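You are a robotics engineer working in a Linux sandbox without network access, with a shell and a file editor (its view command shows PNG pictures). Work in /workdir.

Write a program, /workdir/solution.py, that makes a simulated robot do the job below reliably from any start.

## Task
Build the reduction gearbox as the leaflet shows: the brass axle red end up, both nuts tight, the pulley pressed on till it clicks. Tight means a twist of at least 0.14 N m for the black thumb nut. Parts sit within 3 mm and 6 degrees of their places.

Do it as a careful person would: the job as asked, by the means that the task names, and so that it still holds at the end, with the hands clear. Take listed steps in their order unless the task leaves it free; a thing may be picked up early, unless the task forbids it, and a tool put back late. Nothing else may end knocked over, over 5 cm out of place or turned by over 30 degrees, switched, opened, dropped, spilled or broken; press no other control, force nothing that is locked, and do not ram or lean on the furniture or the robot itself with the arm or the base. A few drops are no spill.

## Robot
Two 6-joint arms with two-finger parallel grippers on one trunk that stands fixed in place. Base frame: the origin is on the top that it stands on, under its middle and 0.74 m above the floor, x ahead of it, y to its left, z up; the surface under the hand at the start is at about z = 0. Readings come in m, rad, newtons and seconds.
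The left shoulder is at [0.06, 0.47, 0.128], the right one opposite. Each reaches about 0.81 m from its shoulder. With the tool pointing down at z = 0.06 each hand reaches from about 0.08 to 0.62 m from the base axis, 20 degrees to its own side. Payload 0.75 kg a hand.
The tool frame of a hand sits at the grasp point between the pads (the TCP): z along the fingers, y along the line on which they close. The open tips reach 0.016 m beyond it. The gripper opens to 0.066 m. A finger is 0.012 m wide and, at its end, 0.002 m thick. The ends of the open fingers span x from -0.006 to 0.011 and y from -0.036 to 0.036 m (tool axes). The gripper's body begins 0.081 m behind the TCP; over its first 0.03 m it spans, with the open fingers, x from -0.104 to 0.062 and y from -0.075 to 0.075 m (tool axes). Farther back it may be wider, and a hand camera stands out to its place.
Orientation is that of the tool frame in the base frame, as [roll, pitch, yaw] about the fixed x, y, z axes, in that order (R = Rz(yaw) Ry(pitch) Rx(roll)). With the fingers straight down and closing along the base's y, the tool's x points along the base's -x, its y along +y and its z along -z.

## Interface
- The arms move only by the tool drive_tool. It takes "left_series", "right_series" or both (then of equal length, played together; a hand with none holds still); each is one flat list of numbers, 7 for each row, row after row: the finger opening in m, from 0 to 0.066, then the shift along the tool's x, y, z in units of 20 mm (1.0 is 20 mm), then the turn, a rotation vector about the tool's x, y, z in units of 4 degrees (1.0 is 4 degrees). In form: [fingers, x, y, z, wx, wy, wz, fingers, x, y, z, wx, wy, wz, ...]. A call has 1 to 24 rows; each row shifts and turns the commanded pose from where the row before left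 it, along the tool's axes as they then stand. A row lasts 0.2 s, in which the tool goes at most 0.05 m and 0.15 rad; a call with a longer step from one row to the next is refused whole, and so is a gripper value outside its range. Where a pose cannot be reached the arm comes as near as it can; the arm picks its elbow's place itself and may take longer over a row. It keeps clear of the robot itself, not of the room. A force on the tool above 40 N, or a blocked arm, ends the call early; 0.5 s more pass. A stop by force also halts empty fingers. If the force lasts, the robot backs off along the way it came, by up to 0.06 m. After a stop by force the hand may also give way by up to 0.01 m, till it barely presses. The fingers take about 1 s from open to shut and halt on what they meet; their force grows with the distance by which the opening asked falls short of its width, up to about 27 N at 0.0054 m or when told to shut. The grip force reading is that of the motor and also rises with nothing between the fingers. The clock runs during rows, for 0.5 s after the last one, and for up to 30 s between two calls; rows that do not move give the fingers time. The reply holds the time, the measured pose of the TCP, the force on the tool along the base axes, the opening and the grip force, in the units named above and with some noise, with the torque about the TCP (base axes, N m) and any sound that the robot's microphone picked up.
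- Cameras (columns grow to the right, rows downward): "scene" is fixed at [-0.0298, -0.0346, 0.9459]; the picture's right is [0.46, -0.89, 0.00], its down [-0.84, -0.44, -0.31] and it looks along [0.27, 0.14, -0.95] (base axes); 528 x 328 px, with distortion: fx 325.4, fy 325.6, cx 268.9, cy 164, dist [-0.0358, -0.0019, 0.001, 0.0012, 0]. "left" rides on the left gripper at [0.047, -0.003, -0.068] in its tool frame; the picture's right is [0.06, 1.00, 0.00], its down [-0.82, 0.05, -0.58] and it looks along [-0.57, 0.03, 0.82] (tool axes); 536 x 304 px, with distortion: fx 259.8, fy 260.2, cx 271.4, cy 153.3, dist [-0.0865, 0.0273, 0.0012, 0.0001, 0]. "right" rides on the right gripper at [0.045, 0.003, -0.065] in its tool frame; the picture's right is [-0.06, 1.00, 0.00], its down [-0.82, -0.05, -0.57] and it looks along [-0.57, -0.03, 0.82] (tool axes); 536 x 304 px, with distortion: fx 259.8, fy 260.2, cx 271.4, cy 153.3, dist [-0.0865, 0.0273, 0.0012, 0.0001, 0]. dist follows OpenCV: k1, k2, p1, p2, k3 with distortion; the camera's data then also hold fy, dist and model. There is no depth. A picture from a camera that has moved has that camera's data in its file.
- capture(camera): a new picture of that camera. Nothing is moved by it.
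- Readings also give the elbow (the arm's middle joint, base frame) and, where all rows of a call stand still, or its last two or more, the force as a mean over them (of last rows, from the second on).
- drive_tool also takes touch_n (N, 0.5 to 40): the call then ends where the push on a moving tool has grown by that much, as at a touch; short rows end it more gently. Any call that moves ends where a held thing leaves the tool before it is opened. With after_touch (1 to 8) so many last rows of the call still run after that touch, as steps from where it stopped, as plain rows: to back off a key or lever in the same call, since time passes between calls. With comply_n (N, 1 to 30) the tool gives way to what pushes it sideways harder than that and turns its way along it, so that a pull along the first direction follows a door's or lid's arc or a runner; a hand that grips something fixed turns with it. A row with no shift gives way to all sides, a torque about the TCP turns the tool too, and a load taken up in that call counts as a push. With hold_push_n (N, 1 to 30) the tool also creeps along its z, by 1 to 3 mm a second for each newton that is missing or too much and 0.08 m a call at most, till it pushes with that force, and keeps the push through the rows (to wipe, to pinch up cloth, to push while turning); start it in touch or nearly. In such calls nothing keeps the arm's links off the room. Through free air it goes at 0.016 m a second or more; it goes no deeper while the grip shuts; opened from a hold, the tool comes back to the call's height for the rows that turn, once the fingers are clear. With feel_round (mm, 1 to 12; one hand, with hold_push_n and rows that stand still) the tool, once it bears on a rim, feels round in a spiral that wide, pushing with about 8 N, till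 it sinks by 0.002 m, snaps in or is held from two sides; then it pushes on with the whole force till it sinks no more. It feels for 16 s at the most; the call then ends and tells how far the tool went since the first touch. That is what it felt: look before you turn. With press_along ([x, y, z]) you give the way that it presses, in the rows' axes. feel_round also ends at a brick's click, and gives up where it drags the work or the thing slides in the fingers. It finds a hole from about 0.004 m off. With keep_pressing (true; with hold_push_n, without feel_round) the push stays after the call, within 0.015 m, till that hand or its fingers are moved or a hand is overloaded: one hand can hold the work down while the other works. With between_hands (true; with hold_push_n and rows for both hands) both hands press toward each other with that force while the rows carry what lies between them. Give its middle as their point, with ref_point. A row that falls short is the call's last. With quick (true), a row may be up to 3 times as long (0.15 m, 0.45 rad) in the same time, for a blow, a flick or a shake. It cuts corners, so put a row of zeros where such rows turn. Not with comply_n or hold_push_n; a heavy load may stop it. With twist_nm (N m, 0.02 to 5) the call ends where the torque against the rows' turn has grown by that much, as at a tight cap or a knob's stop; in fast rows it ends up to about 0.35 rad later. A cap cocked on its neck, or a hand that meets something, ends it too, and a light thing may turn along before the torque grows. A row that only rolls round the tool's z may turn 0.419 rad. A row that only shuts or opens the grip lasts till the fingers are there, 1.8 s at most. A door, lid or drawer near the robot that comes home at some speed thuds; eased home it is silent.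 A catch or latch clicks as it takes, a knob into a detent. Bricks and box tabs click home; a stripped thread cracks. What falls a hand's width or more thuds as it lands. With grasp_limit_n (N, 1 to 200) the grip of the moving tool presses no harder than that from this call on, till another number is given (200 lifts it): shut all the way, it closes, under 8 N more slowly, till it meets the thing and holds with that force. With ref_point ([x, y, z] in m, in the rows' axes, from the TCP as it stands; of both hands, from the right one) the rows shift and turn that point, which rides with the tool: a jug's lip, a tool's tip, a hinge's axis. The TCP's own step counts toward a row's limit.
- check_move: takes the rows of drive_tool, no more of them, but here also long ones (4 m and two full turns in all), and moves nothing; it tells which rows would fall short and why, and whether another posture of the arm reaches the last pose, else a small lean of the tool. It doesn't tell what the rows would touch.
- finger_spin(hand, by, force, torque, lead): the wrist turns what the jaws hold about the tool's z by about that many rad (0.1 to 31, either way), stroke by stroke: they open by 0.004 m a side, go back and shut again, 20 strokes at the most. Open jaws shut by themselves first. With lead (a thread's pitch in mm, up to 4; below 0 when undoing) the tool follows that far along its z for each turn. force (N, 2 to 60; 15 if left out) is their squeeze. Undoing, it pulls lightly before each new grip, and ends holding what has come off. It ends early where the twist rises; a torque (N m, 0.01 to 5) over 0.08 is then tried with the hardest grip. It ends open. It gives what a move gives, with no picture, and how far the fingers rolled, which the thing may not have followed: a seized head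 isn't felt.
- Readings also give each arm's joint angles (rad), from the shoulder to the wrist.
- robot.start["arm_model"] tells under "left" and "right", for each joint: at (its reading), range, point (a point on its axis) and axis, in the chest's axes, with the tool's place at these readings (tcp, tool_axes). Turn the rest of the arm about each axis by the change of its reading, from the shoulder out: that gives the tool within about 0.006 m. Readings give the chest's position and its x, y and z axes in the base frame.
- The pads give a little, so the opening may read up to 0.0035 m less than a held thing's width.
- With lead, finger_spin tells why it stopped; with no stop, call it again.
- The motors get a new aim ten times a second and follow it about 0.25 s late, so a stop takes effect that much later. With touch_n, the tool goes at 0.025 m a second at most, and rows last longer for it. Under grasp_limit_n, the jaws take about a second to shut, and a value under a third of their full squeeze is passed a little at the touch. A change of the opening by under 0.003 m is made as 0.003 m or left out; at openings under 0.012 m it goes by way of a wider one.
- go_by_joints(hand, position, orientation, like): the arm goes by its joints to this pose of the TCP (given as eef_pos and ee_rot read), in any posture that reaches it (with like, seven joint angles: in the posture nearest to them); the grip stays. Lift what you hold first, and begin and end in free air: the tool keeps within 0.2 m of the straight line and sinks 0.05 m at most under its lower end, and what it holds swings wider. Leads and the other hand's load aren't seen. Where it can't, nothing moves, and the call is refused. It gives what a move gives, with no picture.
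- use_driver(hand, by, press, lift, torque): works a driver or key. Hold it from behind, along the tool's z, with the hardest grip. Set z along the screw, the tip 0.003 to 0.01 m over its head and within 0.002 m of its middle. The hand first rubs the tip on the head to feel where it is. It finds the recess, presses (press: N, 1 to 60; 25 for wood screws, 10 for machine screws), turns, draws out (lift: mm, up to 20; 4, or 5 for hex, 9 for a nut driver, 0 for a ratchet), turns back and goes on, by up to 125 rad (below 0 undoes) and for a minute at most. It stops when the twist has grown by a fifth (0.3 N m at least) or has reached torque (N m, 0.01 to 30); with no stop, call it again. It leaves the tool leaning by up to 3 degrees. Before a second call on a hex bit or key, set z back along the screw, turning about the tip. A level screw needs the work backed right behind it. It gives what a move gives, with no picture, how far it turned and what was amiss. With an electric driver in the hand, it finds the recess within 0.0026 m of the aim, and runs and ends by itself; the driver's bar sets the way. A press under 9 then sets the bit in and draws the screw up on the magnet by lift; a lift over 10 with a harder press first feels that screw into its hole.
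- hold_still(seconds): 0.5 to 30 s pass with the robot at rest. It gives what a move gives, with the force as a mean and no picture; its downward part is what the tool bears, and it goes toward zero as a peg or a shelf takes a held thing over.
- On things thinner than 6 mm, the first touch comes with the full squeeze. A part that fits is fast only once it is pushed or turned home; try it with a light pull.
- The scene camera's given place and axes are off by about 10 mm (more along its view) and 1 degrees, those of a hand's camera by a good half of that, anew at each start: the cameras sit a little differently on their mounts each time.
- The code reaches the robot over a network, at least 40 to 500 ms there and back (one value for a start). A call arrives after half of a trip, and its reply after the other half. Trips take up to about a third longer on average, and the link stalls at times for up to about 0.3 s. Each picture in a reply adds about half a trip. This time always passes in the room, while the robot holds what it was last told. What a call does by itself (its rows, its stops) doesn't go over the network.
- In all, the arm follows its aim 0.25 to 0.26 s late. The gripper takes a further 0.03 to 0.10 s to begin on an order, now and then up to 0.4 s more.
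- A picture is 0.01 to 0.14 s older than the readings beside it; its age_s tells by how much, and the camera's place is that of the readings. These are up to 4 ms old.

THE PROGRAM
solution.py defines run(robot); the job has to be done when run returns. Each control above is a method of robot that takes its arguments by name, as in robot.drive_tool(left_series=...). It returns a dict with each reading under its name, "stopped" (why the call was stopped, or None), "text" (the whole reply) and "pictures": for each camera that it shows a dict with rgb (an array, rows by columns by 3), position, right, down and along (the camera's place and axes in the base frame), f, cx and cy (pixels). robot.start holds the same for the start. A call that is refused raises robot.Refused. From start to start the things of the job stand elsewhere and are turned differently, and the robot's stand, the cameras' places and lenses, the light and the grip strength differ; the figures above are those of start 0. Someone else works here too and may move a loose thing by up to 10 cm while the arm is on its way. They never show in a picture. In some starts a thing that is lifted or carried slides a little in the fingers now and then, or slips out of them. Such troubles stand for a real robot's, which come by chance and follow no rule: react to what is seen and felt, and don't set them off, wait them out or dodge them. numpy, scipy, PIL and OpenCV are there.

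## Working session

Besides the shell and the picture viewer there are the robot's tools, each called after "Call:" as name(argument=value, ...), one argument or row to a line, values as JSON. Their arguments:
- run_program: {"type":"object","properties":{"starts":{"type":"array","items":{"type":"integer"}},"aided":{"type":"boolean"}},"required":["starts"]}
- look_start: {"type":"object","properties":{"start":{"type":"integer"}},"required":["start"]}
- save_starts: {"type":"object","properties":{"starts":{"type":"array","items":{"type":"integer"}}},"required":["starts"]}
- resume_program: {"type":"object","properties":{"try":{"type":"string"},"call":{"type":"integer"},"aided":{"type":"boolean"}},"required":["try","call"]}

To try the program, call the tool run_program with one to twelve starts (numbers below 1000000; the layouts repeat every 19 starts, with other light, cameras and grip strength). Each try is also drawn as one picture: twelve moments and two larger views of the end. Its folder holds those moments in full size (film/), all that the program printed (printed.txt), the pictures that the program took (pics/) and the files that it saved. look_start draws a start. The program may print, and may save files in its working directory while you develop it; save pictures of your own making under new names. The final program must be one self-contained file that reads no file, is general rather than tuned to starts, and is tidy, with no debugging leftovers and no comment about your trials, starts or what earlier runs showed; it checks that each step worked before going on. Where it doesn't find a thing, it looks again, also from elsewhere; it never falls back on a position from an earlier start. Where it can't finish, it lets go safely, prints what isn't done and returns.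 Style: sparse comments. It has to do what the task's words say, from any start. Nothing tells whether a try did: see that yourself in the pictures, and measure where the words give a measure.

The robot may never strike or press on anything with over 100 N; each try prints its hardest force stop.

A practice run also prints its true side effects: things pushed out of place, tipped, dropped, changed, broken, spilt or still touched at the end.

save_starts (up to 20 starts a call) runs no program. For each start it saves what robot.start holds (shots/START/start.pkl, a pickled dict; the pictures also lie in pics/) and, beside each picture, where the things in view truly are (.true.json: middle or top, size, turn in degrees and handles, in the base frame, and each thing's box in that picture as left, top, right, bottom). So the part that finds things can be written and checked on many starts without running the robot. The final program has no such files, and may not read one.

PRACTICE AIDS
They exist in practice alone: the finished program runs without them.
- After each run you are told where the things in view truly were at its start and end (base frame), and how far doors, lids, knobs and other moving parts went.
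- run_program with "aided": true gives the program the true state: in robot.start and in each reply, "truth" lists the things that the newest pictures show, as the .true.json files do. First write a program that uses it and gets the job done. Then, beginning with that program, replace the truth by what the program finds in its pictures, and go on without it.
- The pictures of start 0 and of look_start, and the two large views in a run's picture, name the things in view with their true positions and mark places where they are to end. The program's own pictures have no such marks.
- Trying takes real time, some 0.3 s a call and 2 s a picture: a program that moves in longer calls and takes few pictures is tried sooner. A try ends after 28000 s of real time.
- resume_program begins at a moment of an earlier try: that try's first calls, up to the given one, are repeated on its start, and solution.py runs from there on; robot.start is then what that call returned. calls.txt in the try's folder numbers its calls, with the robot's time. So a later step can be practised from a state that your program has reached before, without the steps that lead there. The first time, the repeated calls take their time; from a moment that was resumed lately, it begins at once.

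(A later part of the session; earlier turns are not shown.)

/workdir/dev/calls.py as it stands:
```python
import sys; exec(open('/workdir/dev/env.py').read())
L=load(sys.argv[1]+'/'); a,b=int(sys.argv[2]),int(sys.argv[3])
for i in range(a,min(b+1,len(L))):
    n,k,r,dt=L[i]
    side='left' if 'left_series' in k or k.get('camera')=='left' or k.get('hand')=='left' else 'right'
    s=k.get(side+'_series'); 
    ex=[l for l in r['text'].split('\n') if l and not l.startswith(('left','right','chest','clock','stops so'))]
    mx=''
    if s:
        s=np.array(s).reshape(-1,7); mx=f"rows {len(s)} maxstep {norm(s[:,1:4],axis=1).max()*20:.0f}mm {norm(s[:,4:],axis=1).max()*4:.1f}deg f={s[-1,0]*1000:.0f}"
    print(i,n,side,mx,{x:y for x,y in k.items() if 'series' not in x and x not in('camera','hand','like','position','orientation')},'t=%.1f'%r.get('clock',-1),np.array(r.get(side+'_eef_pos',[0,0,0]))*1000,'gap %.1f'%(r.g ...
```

Call:
run_program(
  starts=[0,9,2,4],
  aided=true,
)

```text
start 0: the program ran to its end; ended at 394 s after 248 calls; force stops 0; side effects: none; picture: runs/026_start0/film.png
truly, at the start (base frame, m): gearbox bed middle [0.193, -0.076, 0.041], turned -177.0 degrees; pinion motor middle [0.263, 0.371, 0.018], turned -79.0 degrees; short collar middle [0.479, 0.175, 0.005], turned -52.0 degrees; white nylon gear middle [0.307, -0.212, 0.008], turned 140.0 degrees; yellow nylon gear middle [0.489, -0.007, 0.008], turned 86.0 degrees; green nylon gear middle [0.268, 0.138, 0.007], turned 87.0 degrees; bridge plate middle [0.415, 0.0, 0.015], turned -90.0 degrees; black thumb nut middle [0.488, -0.068, 0.006], turned 140.0 degrees; black thumb nut middle [0.263, 0.063, 0.006], turned -143.0 degrees; output pulley middle [0.235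, -0.2, 0.007], turned 14.0 degrees; leaflet middle [0.634, 0.03, 0.133], turned -90.0 degrees; brass thumb nut middle [0.41, -0.334, 0.008], turned -90.0 degrees; long battery cell middle [0.227, -0.365, 0.012], turned -90.0 degrees; brass thumb nut middle [0.41, -0.39, 0.008], turned -90.0 degrees
truly, at the end (base frame, m): gearbox bed middle [0.193, -0.076, 0.041], turned -177.0 degrees; pinion motor middle [0.248, -0.072, 0.035], turned -59.0 degrees; white nylon gear middle [0.307, -0.212, 0.008], turned 140.0 degrees; yellow nylon gear middle [0.489, -0.007, 0.008], turned 86.0 degrees; green nylon gear middle [0.268, 0.138, 0.007], turned 87.0 degrees; bridge plate middle [0.415, 0.0, 0.015], turned -90.0 degrees; black thumb nut middle [0.488, -0.068, 0.006], turned 140.0 degrees; black thumb nut middle [0.263, 0.063, 0.006], turned -143.0 degrees; output pulley middle [0.235, -0.2, 0.007], turned 14.0 degrees; yellow drive motor middle [0.245, -0.465, 0.011], turned -90.0 degrees; drive wheel middle [0.365, -0.46, 0.03], turned 90.0 degrees; long battery cell middle [0.273, -0.365, 0.012], turned -90.0 degrees; tall spacer middle [0.345, -0.385, 0.014], turned -90.0 degrees; robot chassis middle [0.31, -0.61, 0.042], turned -90.0 degrees; long battery cell middle [0.227, -0.365, 0.012], turned -90.0 degrees; tall spacer middle [0.345, -0.335, 0.014], turned -90.0 degrees
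r 0.75 [-0.1 -0.1  8.6] true [248, -72] foot 17 tilt 1
motor: the motor sticks above its seat
[211] TROUBLE the motor sticks above its seat 
motor: the motor is out of reach
[214] TROUBLE the motor is out of reach 
motor: the motor is out of reach
[217] TROUBLE the motor is out of reach 
motor: the motor is out of reach
[220] TROUBLE the motor is out of reach 
motor: the motor is out of reach
[223] TROUBLE the motor is out of reach 
motor: the motor is out of reach
[226] TROUBLE the motor is out of reach 
motor: the motor is out of reach
[229] TROUBLE the motor is out of reach 
motor: the motor is out of reach
[232] TROUBLE the motor is out of reach 
motor: the motor is out of reach
[235] TROUBLE the motor is out of reach 
motor: the motor is out of reach
[238] TROUBLE the motor is out of reach 
motor: the motor is out of reach
[241] TROUBLE the motor is out of reach 
motor: the motor is out of reach
[244] TROUBLE the motor is out of reach 
[244] GAVE UP the motor could not be fitted
.........................................................................................................................................................................................................................................................................................................................................................................................................................................................................................................................................................................................................................................................................................................................................................................................................................................................................................................................................................................................................................................................................................................................................................................................................................................................................................................................................................................................................................................................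...................................................................................................

start 9: the program ran to its end; ended at 451 s after 296 calls; force stops 0; side effects: none; picture: runs/026_start9/film.png
truly, at the start (base frame, m): gearbox bed middle [0.199, 0.077, 0.041], turned -69.0 degrees; pinion motor middle [0.491, 0.154, 0.018], turned 142.0 degrees; short collar middle [0.405, 0.202, 0.005], turned 6.0 degrees; white nylon gear middle [0.281, -0.212, 0.008], turned 17.0 degrees; yellow nylon gear middle [0.051, 0.131, 0.008], turned 26.0 degrees; green nylon gear middle [0.401, 0.27, 0.007], turned 61.0 degrees; bridge plate middle [0.415, 0.05, 0.015], turned -90.0 degrees; black thumb nut middle [0.366, 0.142, 0.006], turned 106.0 degrees; black thumb nut middle [0.349, -0.067, 0.006], turned -59.0 degrees; output pulley middle [0.342, 0.087, 0.007], turned -123.0 degrees; drive wheel middle [0.365, -0.41, 0.03], turned 90.0 degrees; robot chassis middle [0.31, -0.56, 0.042], turned -90.0 degrees; brass thumb nut middle [0.41, -0.34, 0.008], turned -90.0 degrees; tall spacer middle [0.345, -0.335, 0.014], turned -90.0 degrees; yellow drive motor middle [0.245, -0.415, 0.011], turned -90.0 degrees; brass thumb nut middle [0.41, -0.284, 0.008], turned -90.0 degrees
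truly, at the end (base frame, m): gearbox bed middle [0.199, 0.077, 0.041], turned -69.0 degrees; pinion motor middle [0.179, 0.129, 0.024], turned -76.0 degrees; long collar middle [0.121, 0.35, 0.009], turned -29.0 degrees; white nylon gear middle [0.281, -0.212, 0.008], turned 17.0 degrees; yellow nylon gear middle [0.051, 0.131, 0.008], turned 26.0 degrees; green nylon gear middle [0.401, 0.27, 0.007], turned 61.0 degrees; bridge plate middle [0.415, 0.05, 0.015], turned -90.0 degrees; black thumb nut middle [0.366, 0.142, 0.006], turned 106.0 degrees; black thumb nut middle [0.349, -0.067, 0.006], turned -59.0 degrees; output pulley middle [0.342, 0.087, 0.007], turned -123.0 degrees; robot chassis middle [0.31, -0.56, 0.042], turned -90.0 degrees; yellow drive motor middle [0.245, -0.415, 0.011], turned -90.0 degrees; drive wheel middle [0.365, -0.41, 0.03], turned 90.0 degrees; tall spacer middle [0.345, -0.335, 0.014], turned -90.0 degrees; long battery cell middle [0.273, -0.315, 0.012], turned -90.0 degrees; long battery cell middle [0.227, -0.315, 0.012], turned -90.0 degrees
than a row can; nothing moved 
long collar: row 1 steps farther than a row can; nothing moved
[272] TROUBLE row 1 steps farther than a row can; nothing moved 
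long collar: row 1 steps farther than a row can; nothing moved
[273] TROUBLE row 1 steps farther than a row can; nothing moved 
long collar: row 1 steps farther than a row can; nothing moved
[274] TROUBLE row 1 steps farther than a row can; nothing moved 
long collar: row 1 steps farther than a row can; nothing moved
[275] TROUBLE row 1 steps farther than a row can; nothing moved 
long collar: row 1 steps farther than a row can; nothing moved
[276] TROUBLE row 1 steps farther than a row can; nothing moved 
long collar: row 1 steps farther than a row can; nothing moved
[277] TROUBLE row 1 steps farther than a row can; nothing moved 
[277] GAVE UP the long collar could not be fitted
row 1 steps farther than a row can; nothing moved
row 1 steps farther than a row can; nothing moved
row 1 steps farther than a row can; nothing moved
............................................................................................................................................................................................................................................................................................................................................................................................................................................................................................................................................................................................................................................................................................................................................................................................................................................................................................................................................................................................................................................................................................................................................................................................................................................................................................................................................................................................................................................................................................................................................................

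start 2: the program ran to its end; ended at 385 s after 226 calls; force stops 0; side effects: none; picture: runs/026_start2/film.png
truly, at the start (base frame, m): gearbox bed middle [0.281, -0.011, 0.041], turned -83.0 degrees; pinion motor middle [0.177, 0.426, 0.018], turned 47.0 degrees; long collar middle [0.32, 0.154, 0.009], turned 175.0 degrees; white nylon gear middle [0.293, -0.17, 0.008], turned 16.0 degrees; yellow nylon gear middle [0.166, 0.239, 0.008], turned 173.0 degrees; green nylon gear middle [0.159, 0.154, 0.007], turned 78.0 degrees; bridge plate middle [0.415, 0.0, 0.015], turned -90.0 degrees; black thumb nut middle [0.071, -0.141, 0.006], turned 34.0 degrees; black thumb nut middle [0.285, -0.229, 0.006], turned 77.0 degrees; output pulley middle [0.191, -0.163, 0.007], turned 0.0 degrees; drive wheel middle [0.365, -0.46, 0.03], turned 90.0 degrees; brass thumb nut middle [0.41, -0.39, 0.008], turned -90.0 degrees; tall spacer middle [0.345, -0.385, 0.014], turned -90.0 degrees; robot chassis middle [0.31, -0.61, 0.042], turned -90.0 degrees; brass thumb nut middle [0.41, -0.334, 0.008], turned -90.0 degrees; tall spacer middle [0.345, -0.335, 0.014], turned -90.0 degrees
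truly, at the end (base frame, m): gearbox bed middle [0.281, -0.011, 0.041], turned -83.0 degrees; pinion motor middle [0.177, 0.426, 0.018], turned 47.0 degrees; white nylon gear middle [0.293, -0.17, 0.008], turned 16.0 degrees; yellow nylon gear middle [0.166, 0.239, 0.008], turned 173.0 degrees; green nylon gear middle [0.159, 0.154, 0.007], turned 78.0 degrees; bridge plate middle [0.415, 0.0, 0.015], turned -90.0 degrees; black thumb nut middle [0.071, -0.141, 0.006], turned 34.0 degrees; black thumb nut middle [0.285, -0.229, 0.006], turned 77.0 degrees; output pulley middle [0.191, -0.163, 0.007], turned 0.0 degrees; yellow drive motor middle [0.245, -0.465, 0.011], turned -90.0 degrees; drive wheel middle [0.365, -0.46, 0.03], turned 90.0 degrees; long battery cell middle [0.273, -0.365, 0.012], turned -90.0 degrees; tall spacer middle [0.345, -0.385, 0.014], turned -90.0 degrees; long battery cell middle [0.227, -0.365, 0.012], turned -90.0 degrees; robot chassis middle [0.31, -0.61, 0.042], turned -90.0 degrees; tall spacer middle [0.345, -0.335, 0.014], turned -90.0 degrees
g moved
[204] TROUBLE row 1 steps farther than a row can; nothing moved 
motor: row 1 steps farther than a row can; nothing moved
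[205] TROUBLE row 1 steps farther than a row can; nothing moved 
motor: row 1 steps farther than a row can; nothing moved
[206] TROUBLE row 1 steps farther than a row can; nothing moved 
motor: row 1 steps farther than a row can; nothing moved
[207] TROUBLE row 1 steps farther than a row can; nothing moved 
motor: row 1 steps farther than a row can; nothing moved
[208] TROUBLE row 1 steps farther than a row can; nothing moved 
motor: row 1 steps farther than a row can; nothing moved
[209] TROUBLE row 1 steps farther than a row can; nothing moved 
motor: row 1 steps farther than a row can; nothing moved
[210] TROUBLE row 1 steps farther than a row can; nothing moved 
[210] GAVE UP the motor could not be fitted
row 1 steps farther than a row can; nothing moved
row 1 steps farther than a row can; nothing moved
row 1 steps farther than a row can; nothing moved
............................................................................................................................................................................................................................................................................................................................................................................................................................................................................................................................................................................................................................................................................................................................................................................................................................................................................................................................................................................................................................................................................................................................................................................................................................................................................................................................................................................................................................................................................................................................................................

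start 4: the program ran to its end; ended at 472 s after 292 calls; force stops 0; side effects: none; picture: runs/026_start4/film.png
truly, at the start (base frame, m): gearbox bed middle [0.275, -0.046, 0.041], turned -96.0 degrees; pinion motor middle [0.101, 0.159, 0.018], turned 140.0 degrees; white nylon gear middle [0.138, 0.053, 0.008], turned 68.0 degrees; yellow nylon gear middle [0.292, 0.112, 0.008], turned 75.0 degrees; green nylon gear middle [0.407, 0.093, 0.007], turned -84.0 degrees; bridge plate middle [0.365, -0.05, 0.015], turned -90.0 degrees; black thumb nut middle [0.232, -0.34, 0.006], turned 106.0 degrees; black thumb nut middle [0.084, -0.279, 0.006], turned 177.0 degrees; output pulley middle [0.335, -0.193, 0.007], turned 59.0 degrees; leaflet middle [0.584, -0.02, 0.133], turned -90.0 degrees; tall spacer middle [0.295, -0.385, 0.014], turned -90.0 degrees; brass thumb nut middle [0.36, -0.384, 0.008], turned -90.0 degrees; long battery cell middle [0.223, -0.415, 0.012], turned -90.0 degrees; long battery cell middle [0.177, -0.415, 0.012], turned -90.0 degrees; drive wheel middle [0.315, -0.51, 0.03], turned 90.0 degrees
truly, at the end (base frame, m): gearbox bed middle [0.275, -0.046, 0.041], turned -96.0 degrees; pinion motor middle [0.281, 0.009, 0.024], turned 138.0 degrees; short steel axle middle [0.344, -0.042, 0.005], turned -107.0 degrees; white nylon gear middle [0.138, 0.053, 0.008], turned 68.0 degrees; yellow nylon gear middle [0.292, 0.112, 0.008], turned 75.0 degrees; green nylon gear middle [0.407, 0.093, 0.007], turned -84.0 degrees; bridge plate middle [0.365, -0.05, 0.015], turned -90.0 degrees; black thumb nut middle [0.232, -0.34, 0.006], turned 106.0 degrees; black thumb nut middle [0.084, -0.279, 0.006], turned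 177.0 degrees; output pulley middle [0.335, -0.193, 0.007], turned 59.0 degrees; drive wheel middle [0.315, -0.51, 0.03], turned 90.0 degrees; tall spacer middle [0.295, -0.435, 0.014], turned -90.0 degrees; long battery cell middle [0.223, -0.415, 0.012], turned -90.0 degrees; tall spacer middle [0.295, -0.385, 0.014], turned -90.0 degrees; yellow drive motor middle [0.195, -0.515, 0.011], turned -90.0 degrees; brass thumb nut middle [0.36, -0.44, 0.008], turned -90.0 degrees
 out of reach
[256] TROUBLE the steel axle is out of reach 
steel axle: the steel axle is out of reach
[259] TROUBLE the steel axle is out of reach 
steel axle: the steel axle is out of reach
[262] TROUBLE the steel axle is out of reach 
steel axle: the steel axle is out of reach
[265] TROUBLE the steel axle is out of reach 
steel axle: the steel axle is out of reach
[268] TROUBLE the steel axle is out of reach 
steel axle: the steel axle is out of reach
[271] TROUBLE the steel axle is out of reach 
steel axle: the steel axle is out of reach
[274] TROUBLE the steel axle is out of reach 
steel axle: the steel axle is out of reach
[277] TROUBLE the steel axle is out of reach 
steel axle: the steel axle is out of reach
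[280] TROUBLE the steel axle is out of reach 
steel axle: the steel axle is out of reach
[283] TROUBLE the steel axle is out of reach 
steel axle: the steel axle is out of reach
[286] TROUBLE the steel axle is out of reach 
[286] GAVE UP the steel axle could not be fitted
............................................................................................................................................................................................................................................................................................................................................................................................................................................................................................................................................................................................................................................................................................................................................................................................................................................................................................................................................................................................................................................................................................................................................................................................................................................................................................................................................................................................................................................................................................................................................................
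```

```bash
cd /workdir && awk '/=== plan/{f=1} f' runs/026_start0/printed.txt | cut -c1-230 | head -90
```

```text
[75] === plan Step(kind='motor', x=-55.0, seat=6, low=15.5, mouth=22) motor 4.03 left lean 8.00 [-0.5 -0.2  2.6 -0.   0.7  0.5]
[80] sees motor 0.56 1.00 [-1.9  3.8 -0.1  0.2  0.1 -0.2] in tool [  9.4   0.3 130.1] true [263, 371] foot 0 tilt 0
[82] settled 1 [-0.8  0.3 -1.3] [ 0.2  0.4 -0.4]
[83] sees motor 0.72 1.00 [ 0.1  0.4 -0.4 -0.   0.1 -1.8] in tool [ 9.6 -0.1 64.4] true [263, 371] foot 0 tilt 0
[84] settled 1 [ 0.3 -0.   0. ] [0.2 0.6 0.8]
[85] sees motor 0.76 1.00 [ 0.1 -0.1 -0.8 -0.   0.1 -0. ] in tool [ 5.7 -1.2 32.7] true [263, 371] foot 0 tilt 0
[87] settled 2 [ 0.2  0.7 -0.7] [0.1 1.3 0.2]
[88] sees motor 0.74 1.00 [ 0.2 -0.2 -0.9 -0.1  0.   0.1] in tool [ 4.6 -1.5 27.4] true [263, 371] foot 0 tilt 0
[89] shut 22.60 26.80 [-0.6  0.8  0.1]
[91] held 22.60 0.78 0.70 moved [-0.4 -0.   0.1] up [-7.6  0.1] est [262.  370.9  32. ] true [263, 372] foot 33 tilt 0
[91] === deliver 3.20 15.50 [-1.3  0.8  0.9  0.1  1.3 -0.5]
[95] held 22.60 0.75 0.70 moved [-0.1 -0.1 -0. ] up [-7.4  0.2] est [249.9 -74.8  97. ] true [248, -74] foot 97 tilt 0
[95] bed 0.85 0.30 [-0.5  0.5  1.1  0.  -0.2  0. ] at [194.6 -77.    1.1] true [193, -76] foot 0 tilt 0
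[97] held 22.60 0.78 0.70 moved [ 0.1  0.  -0.1] up [-7.4  0.1] est [250.4 -72.   34.8] true [249, -71] foot 35 tilt 1
[97] bed 0.78 0.26 [-0.2  0.2 -0.5 -0.1 -0.   0. ] at [194.8 -77.2   0.5] true [193, -76] foot 0 tilt 0
[99] held 22.60 0.80 0.70 moved [-0.  -0.1  0. ] up [-7.4  0.3] est [249.9 -74.2  30.3] true [249, -73] foot 30 tilt 1
[99] bed 0.77 0.24 [ 0.3 -0.3  0.1 -0.  -0.1 -0. ] at [194.4 -76.9   0.6] true [193, -76] foot 0 tilt 0
[100] hover [0. 0.] [-0.2 -0.8  4.3]
[101] hover [0. 0.] [-0.6  0.5  3.2]
[102] hover [0. 0.] [-0.3  0.8  2.8]
[103]   down 0.00 [ 0.4 -1.  -1. ] [-0.8  2.7 -0.3] 
[104]   down -2.50 [-0.1  0.6 -0.8] [ 0.3 -0.2 -0.2] 
[105]   down -5.00 [ 0.2  1.  -1.9] [0.7 0.  5.1] 
[107] held 22.60 0.76 0.70 moved [ 0.2  0.1 -0.1] up [-7.5  0. ] est [250.9 -74.   26.9] true [249, -73] foot 27 tilt 0
[108] hover [0.  0.2] [1.4 1.8 1.7]
[109] hover [0.  0.2] [1.  0.7 2.5]
[110] hover [0.  0.2] [-0.2 -1.9  1.3]
[111]   down 0.00 [ 0.8 -1.2 -1.1] [ 0.7  0.3 -0.5] 
[112]   down -2.50 [ 0.7 -0.6 -2. ] [-0.1  2.1 -1.7] 
[113]   down -5.00 [ 0.3  0.6 -0.8] [-0.3  2.  -0.1] 
[115] held 22.60 0.77 0.70 moved [ 0.1  0.  -0.1] up [-7.5 -0.1] est [250.2 -74.3  27.5] true [249, -74] foot 27 tilt 0
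[116] hover [0.  0.2] [ 0.7 -1.   2. ]
[117] hover [0.  0.2] [-0.   2.3  5.4]
[118] hover [0.  0.2] [ 0.5 -1.4  0.1]
[119]   down 0.00 [ 0.4 -0.9  0.3] [-1.3  3.8 -1.2] 
[120]   down -2.50 [ 0.5 -0.3 -1.9] [-0.5  1.7  0. ] 
[121]   down -5.00 [ 0.6  0.5 -1.9] [-0.5  0.   3.3] 
[123] held 22.60 0.77 0.70 moved [-0.1  0.1  0. ] up [-7.5 -0.2] est [249.4 -73.   26.2] true [248, -73] foot 26 tilt 1
[124] hover [-0.2  0.2] [ 0.2 -0.4  4.3]
[125] hover [-0.2  0.2] [0.6 0.3 3.6]
[126] hover [-0.2  0.2] [-0.6  0.6  4.2]
[127]   down 0.00 [-0.6  0.5  0.1] [ 0.9 -0.9 -0.3] 
[128]   down -2.50 [-0.3  1.1 -1.3] [-0.6 -0.2  6. ] 
[129]   down -5.00 [ 0.5  1.3 -1.5] [-2.2  2.7 -1.8] 
[131] held 22.60 0.75 0.70 moved [ 0.1  0.  -0. ] up [-7.5 -0.2] est [249.9 -74.3  26.6] true [249, -74] foot 26 tilt 1
[132] hover [0.5 0.5] [-0.7  1.7  1.1]
[133] hover [0.5 0.5] [ 0.8 -0.2  2.5]
[134] hover [0.5 0.5] [-0.4  1.1  2.8]
[135]   down 0.00 [ 0.3 -0.6  0.2] [-0.8  2.8 -0.4] 
[136]   down -2.50 [0.3 0.9 0.8] [-1.7  4.7 -0.7] 
[138] held 22.60 0.72 0.70 moved [-0.1  0.   0. ] up [-7.4 -0.3] est [250.4 -75.4  25. ] true [249, -75] foot 25 tilt 0
[139] hover [0.5 0.5] [0.4 1.1 2.5]
[140]   down 0.00 [ 1.2 -1.  -1.9] [ 0.   2.  -1.3] 
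[141]   down -2.50 [ 0.8  0.7 -2.1] [ 1.  -2.5  4.8] 
[142]   down -5.00 [ 0.8  1.  -1.8] [-0.2 -0.8 -0.2] 
[143] lower 9.17 [ 0.8  0.2 14.2] [-1.9  4.6 -0.9] 
[144] lower 7.50 [ 0.8  0.8 14.1] [-1.4  4.2 -0.5] 
motor: the motor did not go down
[144] TROUBLE the motor did not go down 
[147] bed 0.85 1.00 [-0.5 -0.5  0.3 -0.  -0.2  0. ] at [194.9 -76.4   0.3] true [193, -76] foot 0 tilt 0
[147] === deliver 3.45 15.50 [-1.3  0.8  0.9  0.1  1.3 -0.5]
[150] held 22.60 0.77 0.73 moved [-0.1 -0.2  2.4] up [-7.4 -0.1] est [251.9 -73.2  97.4] true [250, -72] foot 97 tilt 0
[150] bed 0.83 0.29 [ 0.3  0.7  0.7  0.1 -0.1  0. ] at [194.6 -77.1   0.7] true [193, -76] foot 0 tilt 0
[152] held 22.60 0.79 0.74 moved [ 0.2  0.1 -0.2] up [-7.5 -0.2] est [251.  -72.2  33.5] true [249, -72] foot 34 tilt 0
[152] bed 0.80 0.25 [-0.1 -0.4 -0.4 -0.2 -0.1  0. ] at [194.7 -76.7   0.3] true [193, -76] foot 0 tilt 0
[154] held 22.60 0.76 0.74 moved [ 0.1  0.  -0. ] up [-7.5 -0.2] est [249.7 -73.7  27.8] true [248, -73] foot 28 tilt 0
[154] bed 0.77 0.24 [ 0.2  0.4 -0.   0.1  0.   0. ] at [194.5 -77.2   0.3] true [193, -76] foot 0 tilt 0
[155] hover [0. 0.] [ 0.1 -0.9  4.3]
[156] hover [0. 0.] [0.8 1.  0.9]
[157] hover [0. 0.] [-0.4 -0.4  3.7]
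[158]   down 0.00 [ 0.6  0.4 -0.4] [ 0.7 -0.9  0.3] 
[159]   down -2.50 [ 0.7  0.4 -0.5] [ 0.6 -0.5  2.9] 
[160]   down -5.00 [ 0.7  0.5 -0.6] [-1.2  1.6  1. ] 
[162] held 22.60 0.77 0.74 moved [0.7 0.2 1.4] up [-7.4 -0.5] est [249.5 -74.5  27.7] true [248, -74] foot 27 tilt 0
[163] hover [-0.2 -0.2] [-0.3  0.3  5.6]
[164]   down 0.00 [-0.1  2.   2.6] [ 1.1 -0.4 -0.4] 
[166] held 22.60 0.76 0.74 moved [-0.  -0.   0.3] up [-7.7 -0.5] est [250.5 -73.4  25.3] true [249, -73] foot 25 tilt 1
[167] hover [-0.2 -0.2] [-0.4 -0.5  2. ]
[168]   down 0.00 [-0.4  1.1  1.2] [ 1.3 -0.6 -0.6] 
[169]   down -2.50 [ 0.6  0.4 -1.5] [ 0.6  0.9 -0.3] 
[170]   down -5.00 [ 0.7  0.6 -1.6] [ 0.6 -1.1  4.9] 
[171] lower 9.42 [ 0.7  0.7 14.4] [0.1 2.  2.7] 
[172] lower 7.50 [ 0.8  0.7 14.4] [-1.4  3.1  3.9] 
motor: the motor did not go down
[172] TROUBLE the motor did not go down 
[175] bed 0.85 0.99 [-0.5 -1.   0.4  0.  -0.2 -0.1] at [195.  -76.2   0.4] true [193, -76] foot 0 tilt 0
[175] === deliver 1.82 15.50 [-1.3  0.8  0.9  0.2  1.3 -0.8]
[178] held 22.60 0.79 0.78 moved [-0.5  0.   3.5] up [-7.8 -0.4] est [250.5 -72.8  93.9] true [248, -72] foot 94 tilt 0
[178] bed 0.89 0.22 [ 0.1  0.7  0.6  0.  -0.  -0.1] at [194.9 -76.9   0.6] true [193, -76] foot 0 tilt 0
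[180] held 22.60 0.78 0.77 moved [ 0.3  0.1 -0.5] up [-7.6 -0.5] est [250.1 -71.7  34.7] true [248, -71] foot 35 tilt 0
```

```bash
cd /workdir && awk '/=== plan/{f=1} f' runs/026_start0/printed.txt | cut -c1-200 | sed -n 91,140p; echo ------; awk '/=== plan/{f=1} f' runs/025_start0/printed.txt | cut -c1-200 | sed -n 8,50p;  python dev/calls.py 026_start0 100 106;  python dev/calls.py 026_start0 139 145
```

```text
[180] bed 0.69 0.28 [ 0.3 -0.1  0.2 -0.  -0.1 -0. ] at [194.6 -76.8   0.8] true [193, -76] foot 0 tilt 0
[182] held 22.60 0.76 0.78 moved [ 0.2  0.1 -0.2] up [-7.6 -0.7] est [248.9 -73.   29. ] true [247, -73] foot 29 tilt 0
[182] bed 0.71 0.28 [ 0.4 -0.  -0.1 -0.  -0.1  0. ] at [194.2 -76.8   0.7] true [193, -76] foot 0 tilt 0
[183] hover [0. 0.] [-1.8 -0.8  3.4]
[184] hover [0. 0.] [1.3 1.4 3.8]
[185] hover [0. 0.] [-1.3 -0.6 -0. ]
[186]   down 0.00 [-0.7  0.1  5.7] [-1.1  4.4 -0.8] 
[188] held 22.60 0.75 0.78 moved [-0.1  0.1 -0. ] up [-7.5 -0.8] est [249.7 -74.3  26.3] true [248, -74] foot 26 tilt 1
[189] hover [0.2 0. ] [0.2 1.7 6.6]
[190] hover [0.2 0. ] [ 1.2 -0.2  4.3]
[191] hover [0.2 0. ] [ 1.1 -0.4 -0.4]
[192]   down 0.00 [0.2 2.6 2.4] [ 0.6 -2.4 -0.7] 
[194] held 22.60 0.75 0.78 moved [ 0.1  0.  -0.1] up [-7.6 -0.9] est [250.2 -74.4  27. ] true [249, -74] foot 27 tilt 1
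[195] hover [0.2 0. ] [-0.5  1.5  6.3]
[196] hover [0.2 0. ] [0.3 0.4 5.8]
[197]   down 0.00 [ 0.2 -1.1  1.5] [-0.1  2.7 -1.2] 
[198]   down -2.50 [-0.5 -0.5 -0.7] [-0.3  0.6 -1.1] 
[199]   down -5.00 [ 0.6 -0.7 -3.6] [ 1.3 -2.3 -0.2] 
[200] lower 7.50 [ 0.7 -0.3 10.4] [0.5 1.5 0. ] 
[207] bed 0.84 0.90 [-0.5 -0.3  0.3  0.1 -0.2  0. ] at [194.7 -76.5   0.3] true [193, -76] foot 0 tilt 0
[207] inspect motor 0.56 0.73 [0.  0.1 2.2] or 0.69 [-0.2 -0.   9.1] true [248, -72] foot 17 tilt 1
[211] bed 0.84 0.81 [-0.  -0.1  0.5  0.2 -0.2  0. ] at [194.7 -76.4   0.5] true [193, -76] foot 0 tilt 0
[211] inspect motor 0.56 0.73 [-0.1 -0.   1.8] or 0.75 [-0.1 -0.1  8.6] true [248, -72] foot 17 tilt 1
motor: the motor sticks above its seat
[211] TROUBLE the motor sticks above its seat 
motor: the motor is out of reach
[214] TROUBLE the motor is out of reach 
motor: the motor is out of reach
[217] TROUBLE the motor is out of reach 
motor: the motor is out of reach
[220] TROUBLE the motor is out of reach 
motor: the motor is out of reach
[223] TROUBLE the motor is out of reach 
motor: the motor is out of reach
[226] TROUBLE the motor is out of reach 
motor: the motor is out of reach
[229] TROUBLE the motor is out of reach 
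motor: the motor is out of reach
[232] TROUBLE the motor is out of reach 
motor: the motor is out of reach
[235] TROUBLE the motor is out of reach 
motor: the motor is out of reach
[238] TROUBLE the motor is out of reach 
motor: the motor is out of reach
[241] TROUBLE the motor is out of reach 
motor: the motor is out of reach
[244] TROUBLE the motor is out of reach 
[244] GAVE UP the motor could not be fitted
........................................................................................................................................................................................................
------
[83] search motor true [331, 368] foot 0 tilt 0
[85]   candidate motor 0.64 1.00 [329.2 366.7] true [331, 368] foot 0 tilt 0
[85]   candidate motor 0.38 1.00 [508.5 223.3] true [331, 368] foot 0 tilt 0
[85]   candidate motor 0.19 1.00 [526.9 255.8] true [331, 368] foot 0 tilt 0
[85] search motor true [331, 368] foot 0 tilt 0
[85] === plan Step(kind='motor', x=-55.0, seat=6, mouth=22) 3.94 left [-0.4 -0.   2.4  0.   0.7  0.2]
[87] sees motor 0.63 1.00 [-0.1  0.6  0.1  0.1 -0.  -0.1] in tool [  3.8   2.3 129.6] true [331, 368] foot 0 tilt 0
[89] settled 1 [-0.5  0.5  0.9] [-0.4  0.1 -0.3]
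[90] sees motor 0.76 1.00 [ 0.5 -0.1 -0.9  0.2  0.1 15.8] in tool [ 9.6 -0.7 66.8] true [331, 368] foot 0 tilt 0
[91] settled 1 [1.5 0.5 0.8] [ 0.6 -0.7  0.5]
[92] sees motor 0.77 1.00 [ 0.  -0.3 -1.3  0.1 -0.1 -0.1] in tool [ 7.  -1.8 33.9] true [331, 368] foot 0 tilt 0
[95] settled 3 [-0.3  0.3 -0.5] [-0.8 -0.1 -0.9]
[96] sees motor 0.73 1.00 [ 0.2  0.  -1.   0.  -0.   0. ] in tool [ 4.9 -0.3 27.6] true [331, 368] foot 0 tilt 0
[97] shut 22.60 27.10 [-0.4  0.5 -0.3]
[99] held 22.60 0.82 0.71 moved [-0.4  0.   0.3] up [-7.5 -0.1] est [332.  367.2  29.8] true [333, 368] foot 31 tilt 0
[102] held 22.60 0.80 0.75 moved [-0.   0.1  3.3] up [-7.6 -0.3] est [193.6 -55.6 136.1] true [190, -56] foot 135 tilt 3
[102] bed 0.83 0.98 [-1.1  1.   0.8  0.1 -0.2  0.2] at [195.2 -77.3   0.8] true [193, -76] foot 0 tilt 0
[105] held 22.60 0.80 0.75 moved [ 0.2  0.  -0.2] up [-7.6 -0.4] est [249.5 -73.5  66.6] true [247, -73] foot 67 tilt 0
[105] bed 0.81 0.24 [ 0.4 -0.2  0.7  0.1 -0.2 -0.1] at [194.8 -77.1   0.7] true [193, -76] foot 0 tilt 0
[107] held 22.60 0.76 0.75 moved [ 0.4  0.1 -0.3] up [-7.9 -0.6] est [249.4 -77.5  41.2] true [248, -77] foot 41 tilt 1
[107] bed 0.77 0.23 [ 0.4 -0.3  0.2 -0.1 -0.1 -0.1] at [194.4 -76.9   0.9] true [193, -76] foot 0 tilt 0
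[109] held 22.60 0.76 0.74 moved [-0.1  0.  -0. ] up [-7.7 -0.5] est [252.4 -72.5  28.8] true [251, -72] foot 28 tilt 0
[109] bed 0.72 0.28 [ 0.1 -0.2  0.1 -0.  -0.1  0.1] at [194.3 -76.7   0.9] true [193, -76] foot 0 tilt 0
[110] hover [0. 0.] [-1.5 -0.1  4.5]
[111] hover [0. 0.] [0.7 0.7 5.1]
[112] hover [0. 0.] [0.8 0.7 3.7]
[113]   down 0.00 [-0.1  0.4 -1.8] [-0.8  1.3 -0.7] 
[114]   down -2.50 [ 0.5  0.6 -1.9] [-1.3  3.  -0.9] 
[115]   down -5.00 [ 0.5  0.5 -2.5] [0.1 1.2 3.2] 
[116] held 22.60 0.83 0.74 moved [ 0.5 -0.1 -0.2] up [-8.3 -0.4] est [249.  -73.7  20.6] true [248, -73] foot 20 tilt 1
[117] hover [ 0.  -0.5] [ 0.6 -0.6 -2. ]
[118] hover [ 0.  -0.5] [ 0.3 -0.5 -1.2]
[119]   down 0.00 [ 0.2  0.1 -1. ] [ 1.5 -3.8 -1.3] 
[120]   down -2.50 [ 0.7 -0.2 -1.7] [-0.1  0.7 -1. ] 
[121]   down -5.00 [ 0.8  0.3 -2.5] [ 0.2 -1.1  0.9] 
[122] lower 8.45 [ 0.9  0.2 13.4] [-0.8  0.6  4.2] 
[123] held 22.60 0.85 0.74 moved [-0.1  0.  -0. ] up [-8.  -0.4] est [249.4 -73.7  20.5] true [248, -73] foot 20 tilt 1
[124] wiggled [ 1.2 -0.6  7.7] [ 1.1 -0.6 -0.7] 
[125] lower 7.50 [ 1.1 -0.   7.4] [ 0.7 -1.7  0.2] 
[126] held 22.60 0.70 0.74 moved [-0.  -0.1 -0.1] up [-7.8 -0.3] est [248.9 -73.4  14. ] true [248, -73] foot 14 tilt 0
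[126] bed 0.72 0.23 [-0.  -0.2 -0.1 -0.   0.1 -0.1] at [194.3 -76.6   0.8] true [193, -76] foot 0 tilt 0
[126] lowered [1.2 0.1 7.6]
[132] push 5 [ 1.4 -3.7  6.3] [-0.8  1.8  2.3] 
100 drive_tool left rows 4 maxstep 9mm 0.8deg f=0 {} t=190.3 [251.4 -74.6  54.2] gap 22.6 gf 27.6 [-0.9, 2.7, -1.5] None []
101 drive_tool left rows 3 maxstep 9mm 1.0deg f=0 {} t=191.6 [251.8 -75.9  53.2] gap 22.6 gf 27.0 [-0.8, 2.0, -0.9] None []
102 drive_tool left rows 3 maxstep 7mm 0.6deg f=0 {} t=192.9 [251.5 -76.2  52.7] gap 22.6 gf 27.3 [0.7, -3.8, -0.6] None []
103 drive_tool left rows 3 maxstep 13mm 1.1deg f=0 {} t=194.3 [250.8 -74.6  48.9] gap 22.6 gf 26.6 [-0.8, 2.7, -0.3] None []
104 drive_tool left rows 3 maxstep 4mm 0.4deg f=0 {} t=195.6 [251.3 -76.   49.1] gap 22.6 gf 27.2 [0.3, -0.2, -0.2] None []
105 drive_tool left rows 4 maxstep 11mm 1.1deg f=0 {} t=197.1 [251.  -76.4  48. ] gap 22.6 gf 26.4 [0.7, 0.0, 5.1] None []
106 drive_tool left rows 4 maxstep 12mm 1.1deg f=0 {} t=198.6 [251.9 -76.2  54.2] gap 22.6 gf 27.4 [-1.1, 1.3, -0.3] None []
139 drive_tool left rows 3 maxstep 8mm 0.5deg f=0 {} t=238.2 [251.  -76.7  52.2] gap 22.6 gf 27.4 [1.1, -2.9, -0.5] None []
140 drive_tool left rows 3 maxstep 14mm 1.1deg f=0 {} t=239.6 [250.2 -74.9  47.8] gap 22.6 gf 27.1 [0.0, 2.0, -1.3] None []
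141 drive_tool left rows 3 maxstep 12mm 0.9deg f=0 {} t=240.9 [250.5 -76.4  47.6] gap 22.6 gf 27.0 [1.0, -2.5, 4.8] None []
142 drive_tool left rows 3 maxstep 14mm 1.0deg f=0 {} t=242.2 [250.5 -76.6  47.9] gap 22.6 gf 27.3 [-0.2, -0.8, -0.2] None []
143 drive_tool left rows 4 maxstep 11mm 1.0deg f=0 {} t=243.7 [250.5 -76.   47.9] gap 22.6 gf 26.8 [-1.9, 4.6, -0.9] None []
144 drive_tool left rows 4 maxstep 11mm 1.0deg f=0 {} t=245.2 [250.4 -76.4  47.8] gap 22.6 gf 26.9 [-1.4, 4.2, -0.5] None []
145 drive_tool left rows 13 maxstep 27mm 1.9deg f=0 {} t=248.6 [250.1 -73.6 143.1] gap 22.6 gf 27.3 [-1.2, 4.4, -2.2] None []
```

```bash
cd /workdir && awk '/=== plan/{f=1} f' runs/026_start2/printed.txt | cut -c1-220 | grep -v "^motor" | head -64; python dev/calls.py 026_start2 192 201 | cut -c1-200
```

```text
[70] === plan Step(kind='motor', x=-55.0, seat=6, low=15.5, mouth=22) motor 5.34 left lean -16.00 [-0.5 -0.3  2.6  0.1  1.   0.1]
[75] sees motor 0.33 1.00 [ 0.6  5.7 -0.1  0.3  0.  -0.5] in tool [ -0.7   5.7 135.4] true [177, 426] foot 0 tilt 0
[79] settled 3 [ 3.3 -2.6  9.9] [ 0.3 -0.4  0.1]
[80] sees motor 0.80 1.00 [-0.6 -2.6  0.3  0.1  0.1 22.6] in tool [-13.3  -2.4  73. ] true [177, 426] foot 0 tilt 0
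[83] settled 3 [ 1.6  1.4 45.1] [ 1.3 -1.6 -2. ]
[84] sees motor 0.78 1.00 [ 0.2 -0.1  0.3  0.1  0.   0.1] in tool [-18.   -2.3  73.7] true [177, 426] foot 0 tilt 0
[87] settled 3 [-4.5  3.  74.7] [ 1.  -0.2 -0.2]
[88] sees motor 0.79 1.00 [-0.2 -0.3  0.4 -0.   0.1 -0. ] in tool [-35.1  -0.6  94. ] true [177, 426] foot 0 tilt 0
[89] shut 0.00 25.30 [ 0.6 -0.3  0.5]
[89] TROUBLE the motor is not in the fingers 
[94] search motor [(np.float64(0.68), 'motor', array([175., 423.,   0.]), -0.0)] true [177, 426] foot 0 tilt 0
[97] search motor [(np.float64(0.61), 'motor', array([174., 422.,   0.]), 0.0), (np.float64(0.56), 'motor', array([174., 422.,   0.]), 0.0)] true [177, 426] foot 0 tilt 0
[101] search motor [(np.float64(0.7), 'motor', array([175., 423.,   0.]), 0.0), (np.float64(0.64), 'motor', array([175., 423.,   0.]), 0.0)] true [177, 426] foot 0 tilt 0
[104] search motor [(np.float64(0.65), 'motor', array([175., 422.,   0.]), 0.01), (np.float64(0.57), 'motor', array([175., 422.,   0.]), 0.0)] true [177, 426] foot 0 tilt 0
[104] === plan Step(kind='motor', x=-55.0, seat=6, low=15.5, mouth=22) motor 5.14 left lean -16.00 [-0.4 -0.3  2.6  0.   1.  -0.1]
[108] sees motor 0.56 1.00 [-2.7  0.7  0.   0.1  0.1  0.1] in tool [-35.1   0.3 187.7] true [177, 426] foot 0 tilt 0
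[112] settled 3 [-15.4   6.7  58.8] [-1.4  0.9 -1.4]
[113] sees motor 0.63 1.00 [1.4 0.3 0.4 0.1 0.  0. ] in tool [-56.3  -2.6 109.8] true [177, 426] foot 0 tilt 0
[116] settled 3 [-40.   14.5  72.2] [-2.8  0.9 -0.6]
[117] sees motor 0.58 1.00 [-0.1  0.  -0.2  0.1  0.1 -0.2] in tool [-78.6  -4.2  76.9] true [177, 426] foot 0 tilt 0
[120] settled 3 [-88.8  31.4 187.6] [ 0.2  0.7 -1.6]
[121] sees motor 0.68 1.00 [-0.5 -0.5 -0.   0.1 -0.   0.1] in tool [-217.8  -11.4   77.9] true [177, 426] foot 0 tilt 0
[122] shut 0.00 24.90 [-0.3  0.1 -1.6]
[122] TROUBLE the motor is not in the fingers 
[127] search motor [(np.float64(0.73), 'motor', array([174., 424.,   0.]), -0.01)] true [177, 426] foot 0 tilt 0
[130] search motor [(np.float64(0.62), 'motor', array([174., 423.,   0.]), -0.01), (np.float64(0.58), 'motor', array([174., 424.,   0.]), 0.0)] true [177, 426] foot 0 tilt 0
[135] search motor [(np.float64(0.68), 'motor', array([175., 423.,   0.]), 0.0), (np.float64(0.6), 'motor', array([175., 423.,   0.]), -0.01)] true [177, 426] foot 0 tilt 0
[139] search motor [(np.float64(0.61), 'motor', array([176., 423.,   0.]), 0.0), (np.float64(0.53), 'motor', array([175., 423.,   0.]), -0.01)] true [177, 426] foot 0 tilt 0
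[139] === plan Step(kind='motor', x=-55.0, seat=6, low=15.5, mouth=22) motor 5.19 left lean -16.00 [-0.4 -0.3  2.6  0.   1.  -0.1]
[144] sees motor 0.49 1.00 [-0.9 -1.3  0.3 -0.  -0.1  0. ] in tool [ -1.1  -1.  135.7] true [177, 426] foot 0 tilt 0
[148] settled 3 [-0.2  3.3 12.2] [-0.2  1.   1.2]
[149] sees motor 0.80 1.00 [ 0.2  2.7  0.2  0.1  0.1 22.1] in tool [-17.3  -0.4  74.3] true [177, 426] foot 0 tilt 0
[152] settled 3 [-2.7  1.  46. ] [ 0.4  0.1 -0.2]
[153] sees motor 0.75 1.00 [-0.1  0.2  0.2 -0.1  0.  -0.5] in tool [-20.8  -0.3  73.8] true [177, 426] foot 0 tilt 0
[156] settled 3 [-3.1  1.2 51.2] [-0.2  0.4 -0.6]
[157] sees motor 0.74 1.00 [ 0.1 -0.   0.3  0.1  0.   0.1] in tool [-21.6  -0.3  73.9] true [177, 426] foot 0 tilt 0
[158] shut 0.00 25.00 [ 0.5 -0.7 -0.6]
[158] TROUBLE the motor is not in the fingers 
[163] search motor [(np.float64(0.71), 'motor', array([174., 424.,   0.]), 0.0)] true [177, 426] foot 0 tilt 0
[166] search motor [(np.float64(0.69), 'motor', array([174., 423.,   0.]), -0.0), (np.float64(0.62), 'motor', array([174., 423.,   0.]), 0.0)] true [177, 426] foot 0 tilt 0
[170] search motor [(np.float64(0.6), 'motor', array([178., 425.,   0.]), 0.0), (np.float64(0.53), 'motor', array([177., 425.,   0.]), 0.0)] true [177, 426] foot 0 tilt 0
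[173] search motor [(np.float64(0.58), 'motor', array([176., 423.,   0.]), 0.0), (np.float64(0.51), 'motor', array([175., 422.,   0.]), 0.0)] true [177, 426] foot 0 tilt 0
[173] === plan Step(kind='motor', x=-55.0, seat=6, low=15.5, mouth=22) motor 5.25 left lean -16.00 [-0.5 -0.3  2.6  0.1  1.   0.1]
[177] sees motor 0.58 1.00 [ 1.8  3.2  0.2  0.3 -0.2 -0.6] in tool [-10.2   3.5 167.3] true [177, 426] foot 0 tilt 0
[181] settled 3 [-10.3   4.1  38.7] [-2.1  0.5 -0.2]
[182] sees motor 0.73 1.00 [-2.  -1.6  0.2  0.   0.1 22.5] in tool [-36.   -0.8  96.4] true [177, 426] foot 0 tilt 0
[185] settled 3 [-32.7  15.3  72.9] [ 0.2 -0.7  1.4]
[186] sees motor 0.54 1.00 [-0.3 -0.  -0.1  0.4 -0.1 -0. ] in tool [-68.6   1.9  83.7] true [177, 426] foot 0 tilt 0
[189] settled 3 [-68.6  31.  117.9] [-0.3 -1.1  1.5]
[190] sees motor 0.70 1.00 [-0.6  0.3 -0.   0.2 -0.   0.1] in tool [-137.1    7.7   82. ] true [177, 426] foot 0 tilt 0
[191] shut 0.00 24.80 [ 0.  -0.4  1.1]
[191] TROUBLE the motor is not in the fingers 
[196] search motor [(np.float64(0.71), 'motor', array([173., 424.,   0.]), 0.0)] true [177, 426] foot 0 tilt 0
[201] TROUBLE row 1 steps farther than a row can; nothing moved 
[202] TROUBLE row 1 steps farther than a row can; nothing moved 
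[203] TROUBLE row 1 steps farther than a row can; nothing moved 
[204] TROUBLE row 1 steps farther than a row can; nothing moved 
[205] TROUBLE row 1 steps farther than a row can; nothing moved 
[206] TROUBLE row 1 steps farther than a row can; nothing moved 
[207] TROUBLE row 1 steps farther than a row can; nothing moved 
[208] TROUBLE row 1 steps farther than a row can; nothing moved 
[209] TROUBLE row 1 steps farther than a row can; nothing moved 
[210] TROUBLE row 1 steps farther than a row can; nothing moved 
[210] GAVE UP the motor could not be fitted
192 drive_tool left rows 1 maxstep 0mm 0.0deg f=14 {} t=357.7 [112.6 457.2 143.3] gap 14.0 gf 0.0 [-0.1, -0.1, 1.5] None []
193 drive_tool left rows 8 maxstep 34mm 4.0deg f=14 {} t=358.9 [102.  459.3 220.4] gap 14.0 gf 0.1 [-0.8, 0.6, -1.1] None []
194 drive_tool left rows 1 maxstep 0mm 0.0deg f=66 {} t=360.4 [102.4 459.  221.3] gap 66.0 gf 0.0 [-0.4, 0.7, -0.9] None []
195 drive_tool left rows 13 maxstep 32mm 5.0deg f=66 {} t=361.2 [102.8 458.8 221.5] gap 66.0 gf 0.2 [-0.9, 1.2, -1.5] None []
196 capture left  {} t=-1.0 [0 0 0] gap 0.0 gf None None None 
197 drive_tool left rows 14 maxstep 38mm 6.9deg f=66 {} t=363.2 [103.4 458.6 221.6] gap 66.0 gf 0.0 [-1.3, 0.1, -0.4] None []
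198 drive_tool left rows 24 maxstep 42mm 7.6deg f=66 {} t=364.1 [103.5 458.6 221.7] gap 66.0 gf 0.1 [0.2, -0.3, -0.1] None []
199 drive_tool left rows 3 maxstep 7mm 0.6deg f=66 {} t=365.4 [107.3 460.1 217.6] gap 66.0 gf 0.2 [0.1, 0.0, 1.1] None []
200 drive_tool left rows 24 maxstep 10mm 7.8deg f=66 {} t=370.8 [198.2 523.   87.2] gap 66.0 gf 0.2 [0.2, 0.0, 0.7] None []
201 drive_tool left rows 19 maxstep 6mm 7.1deg f=66 {} t=373.2 [151.  531.2  91.2] gap 66.0 gf 0.1 [-0.3, 0.1, 1.0] None []
```

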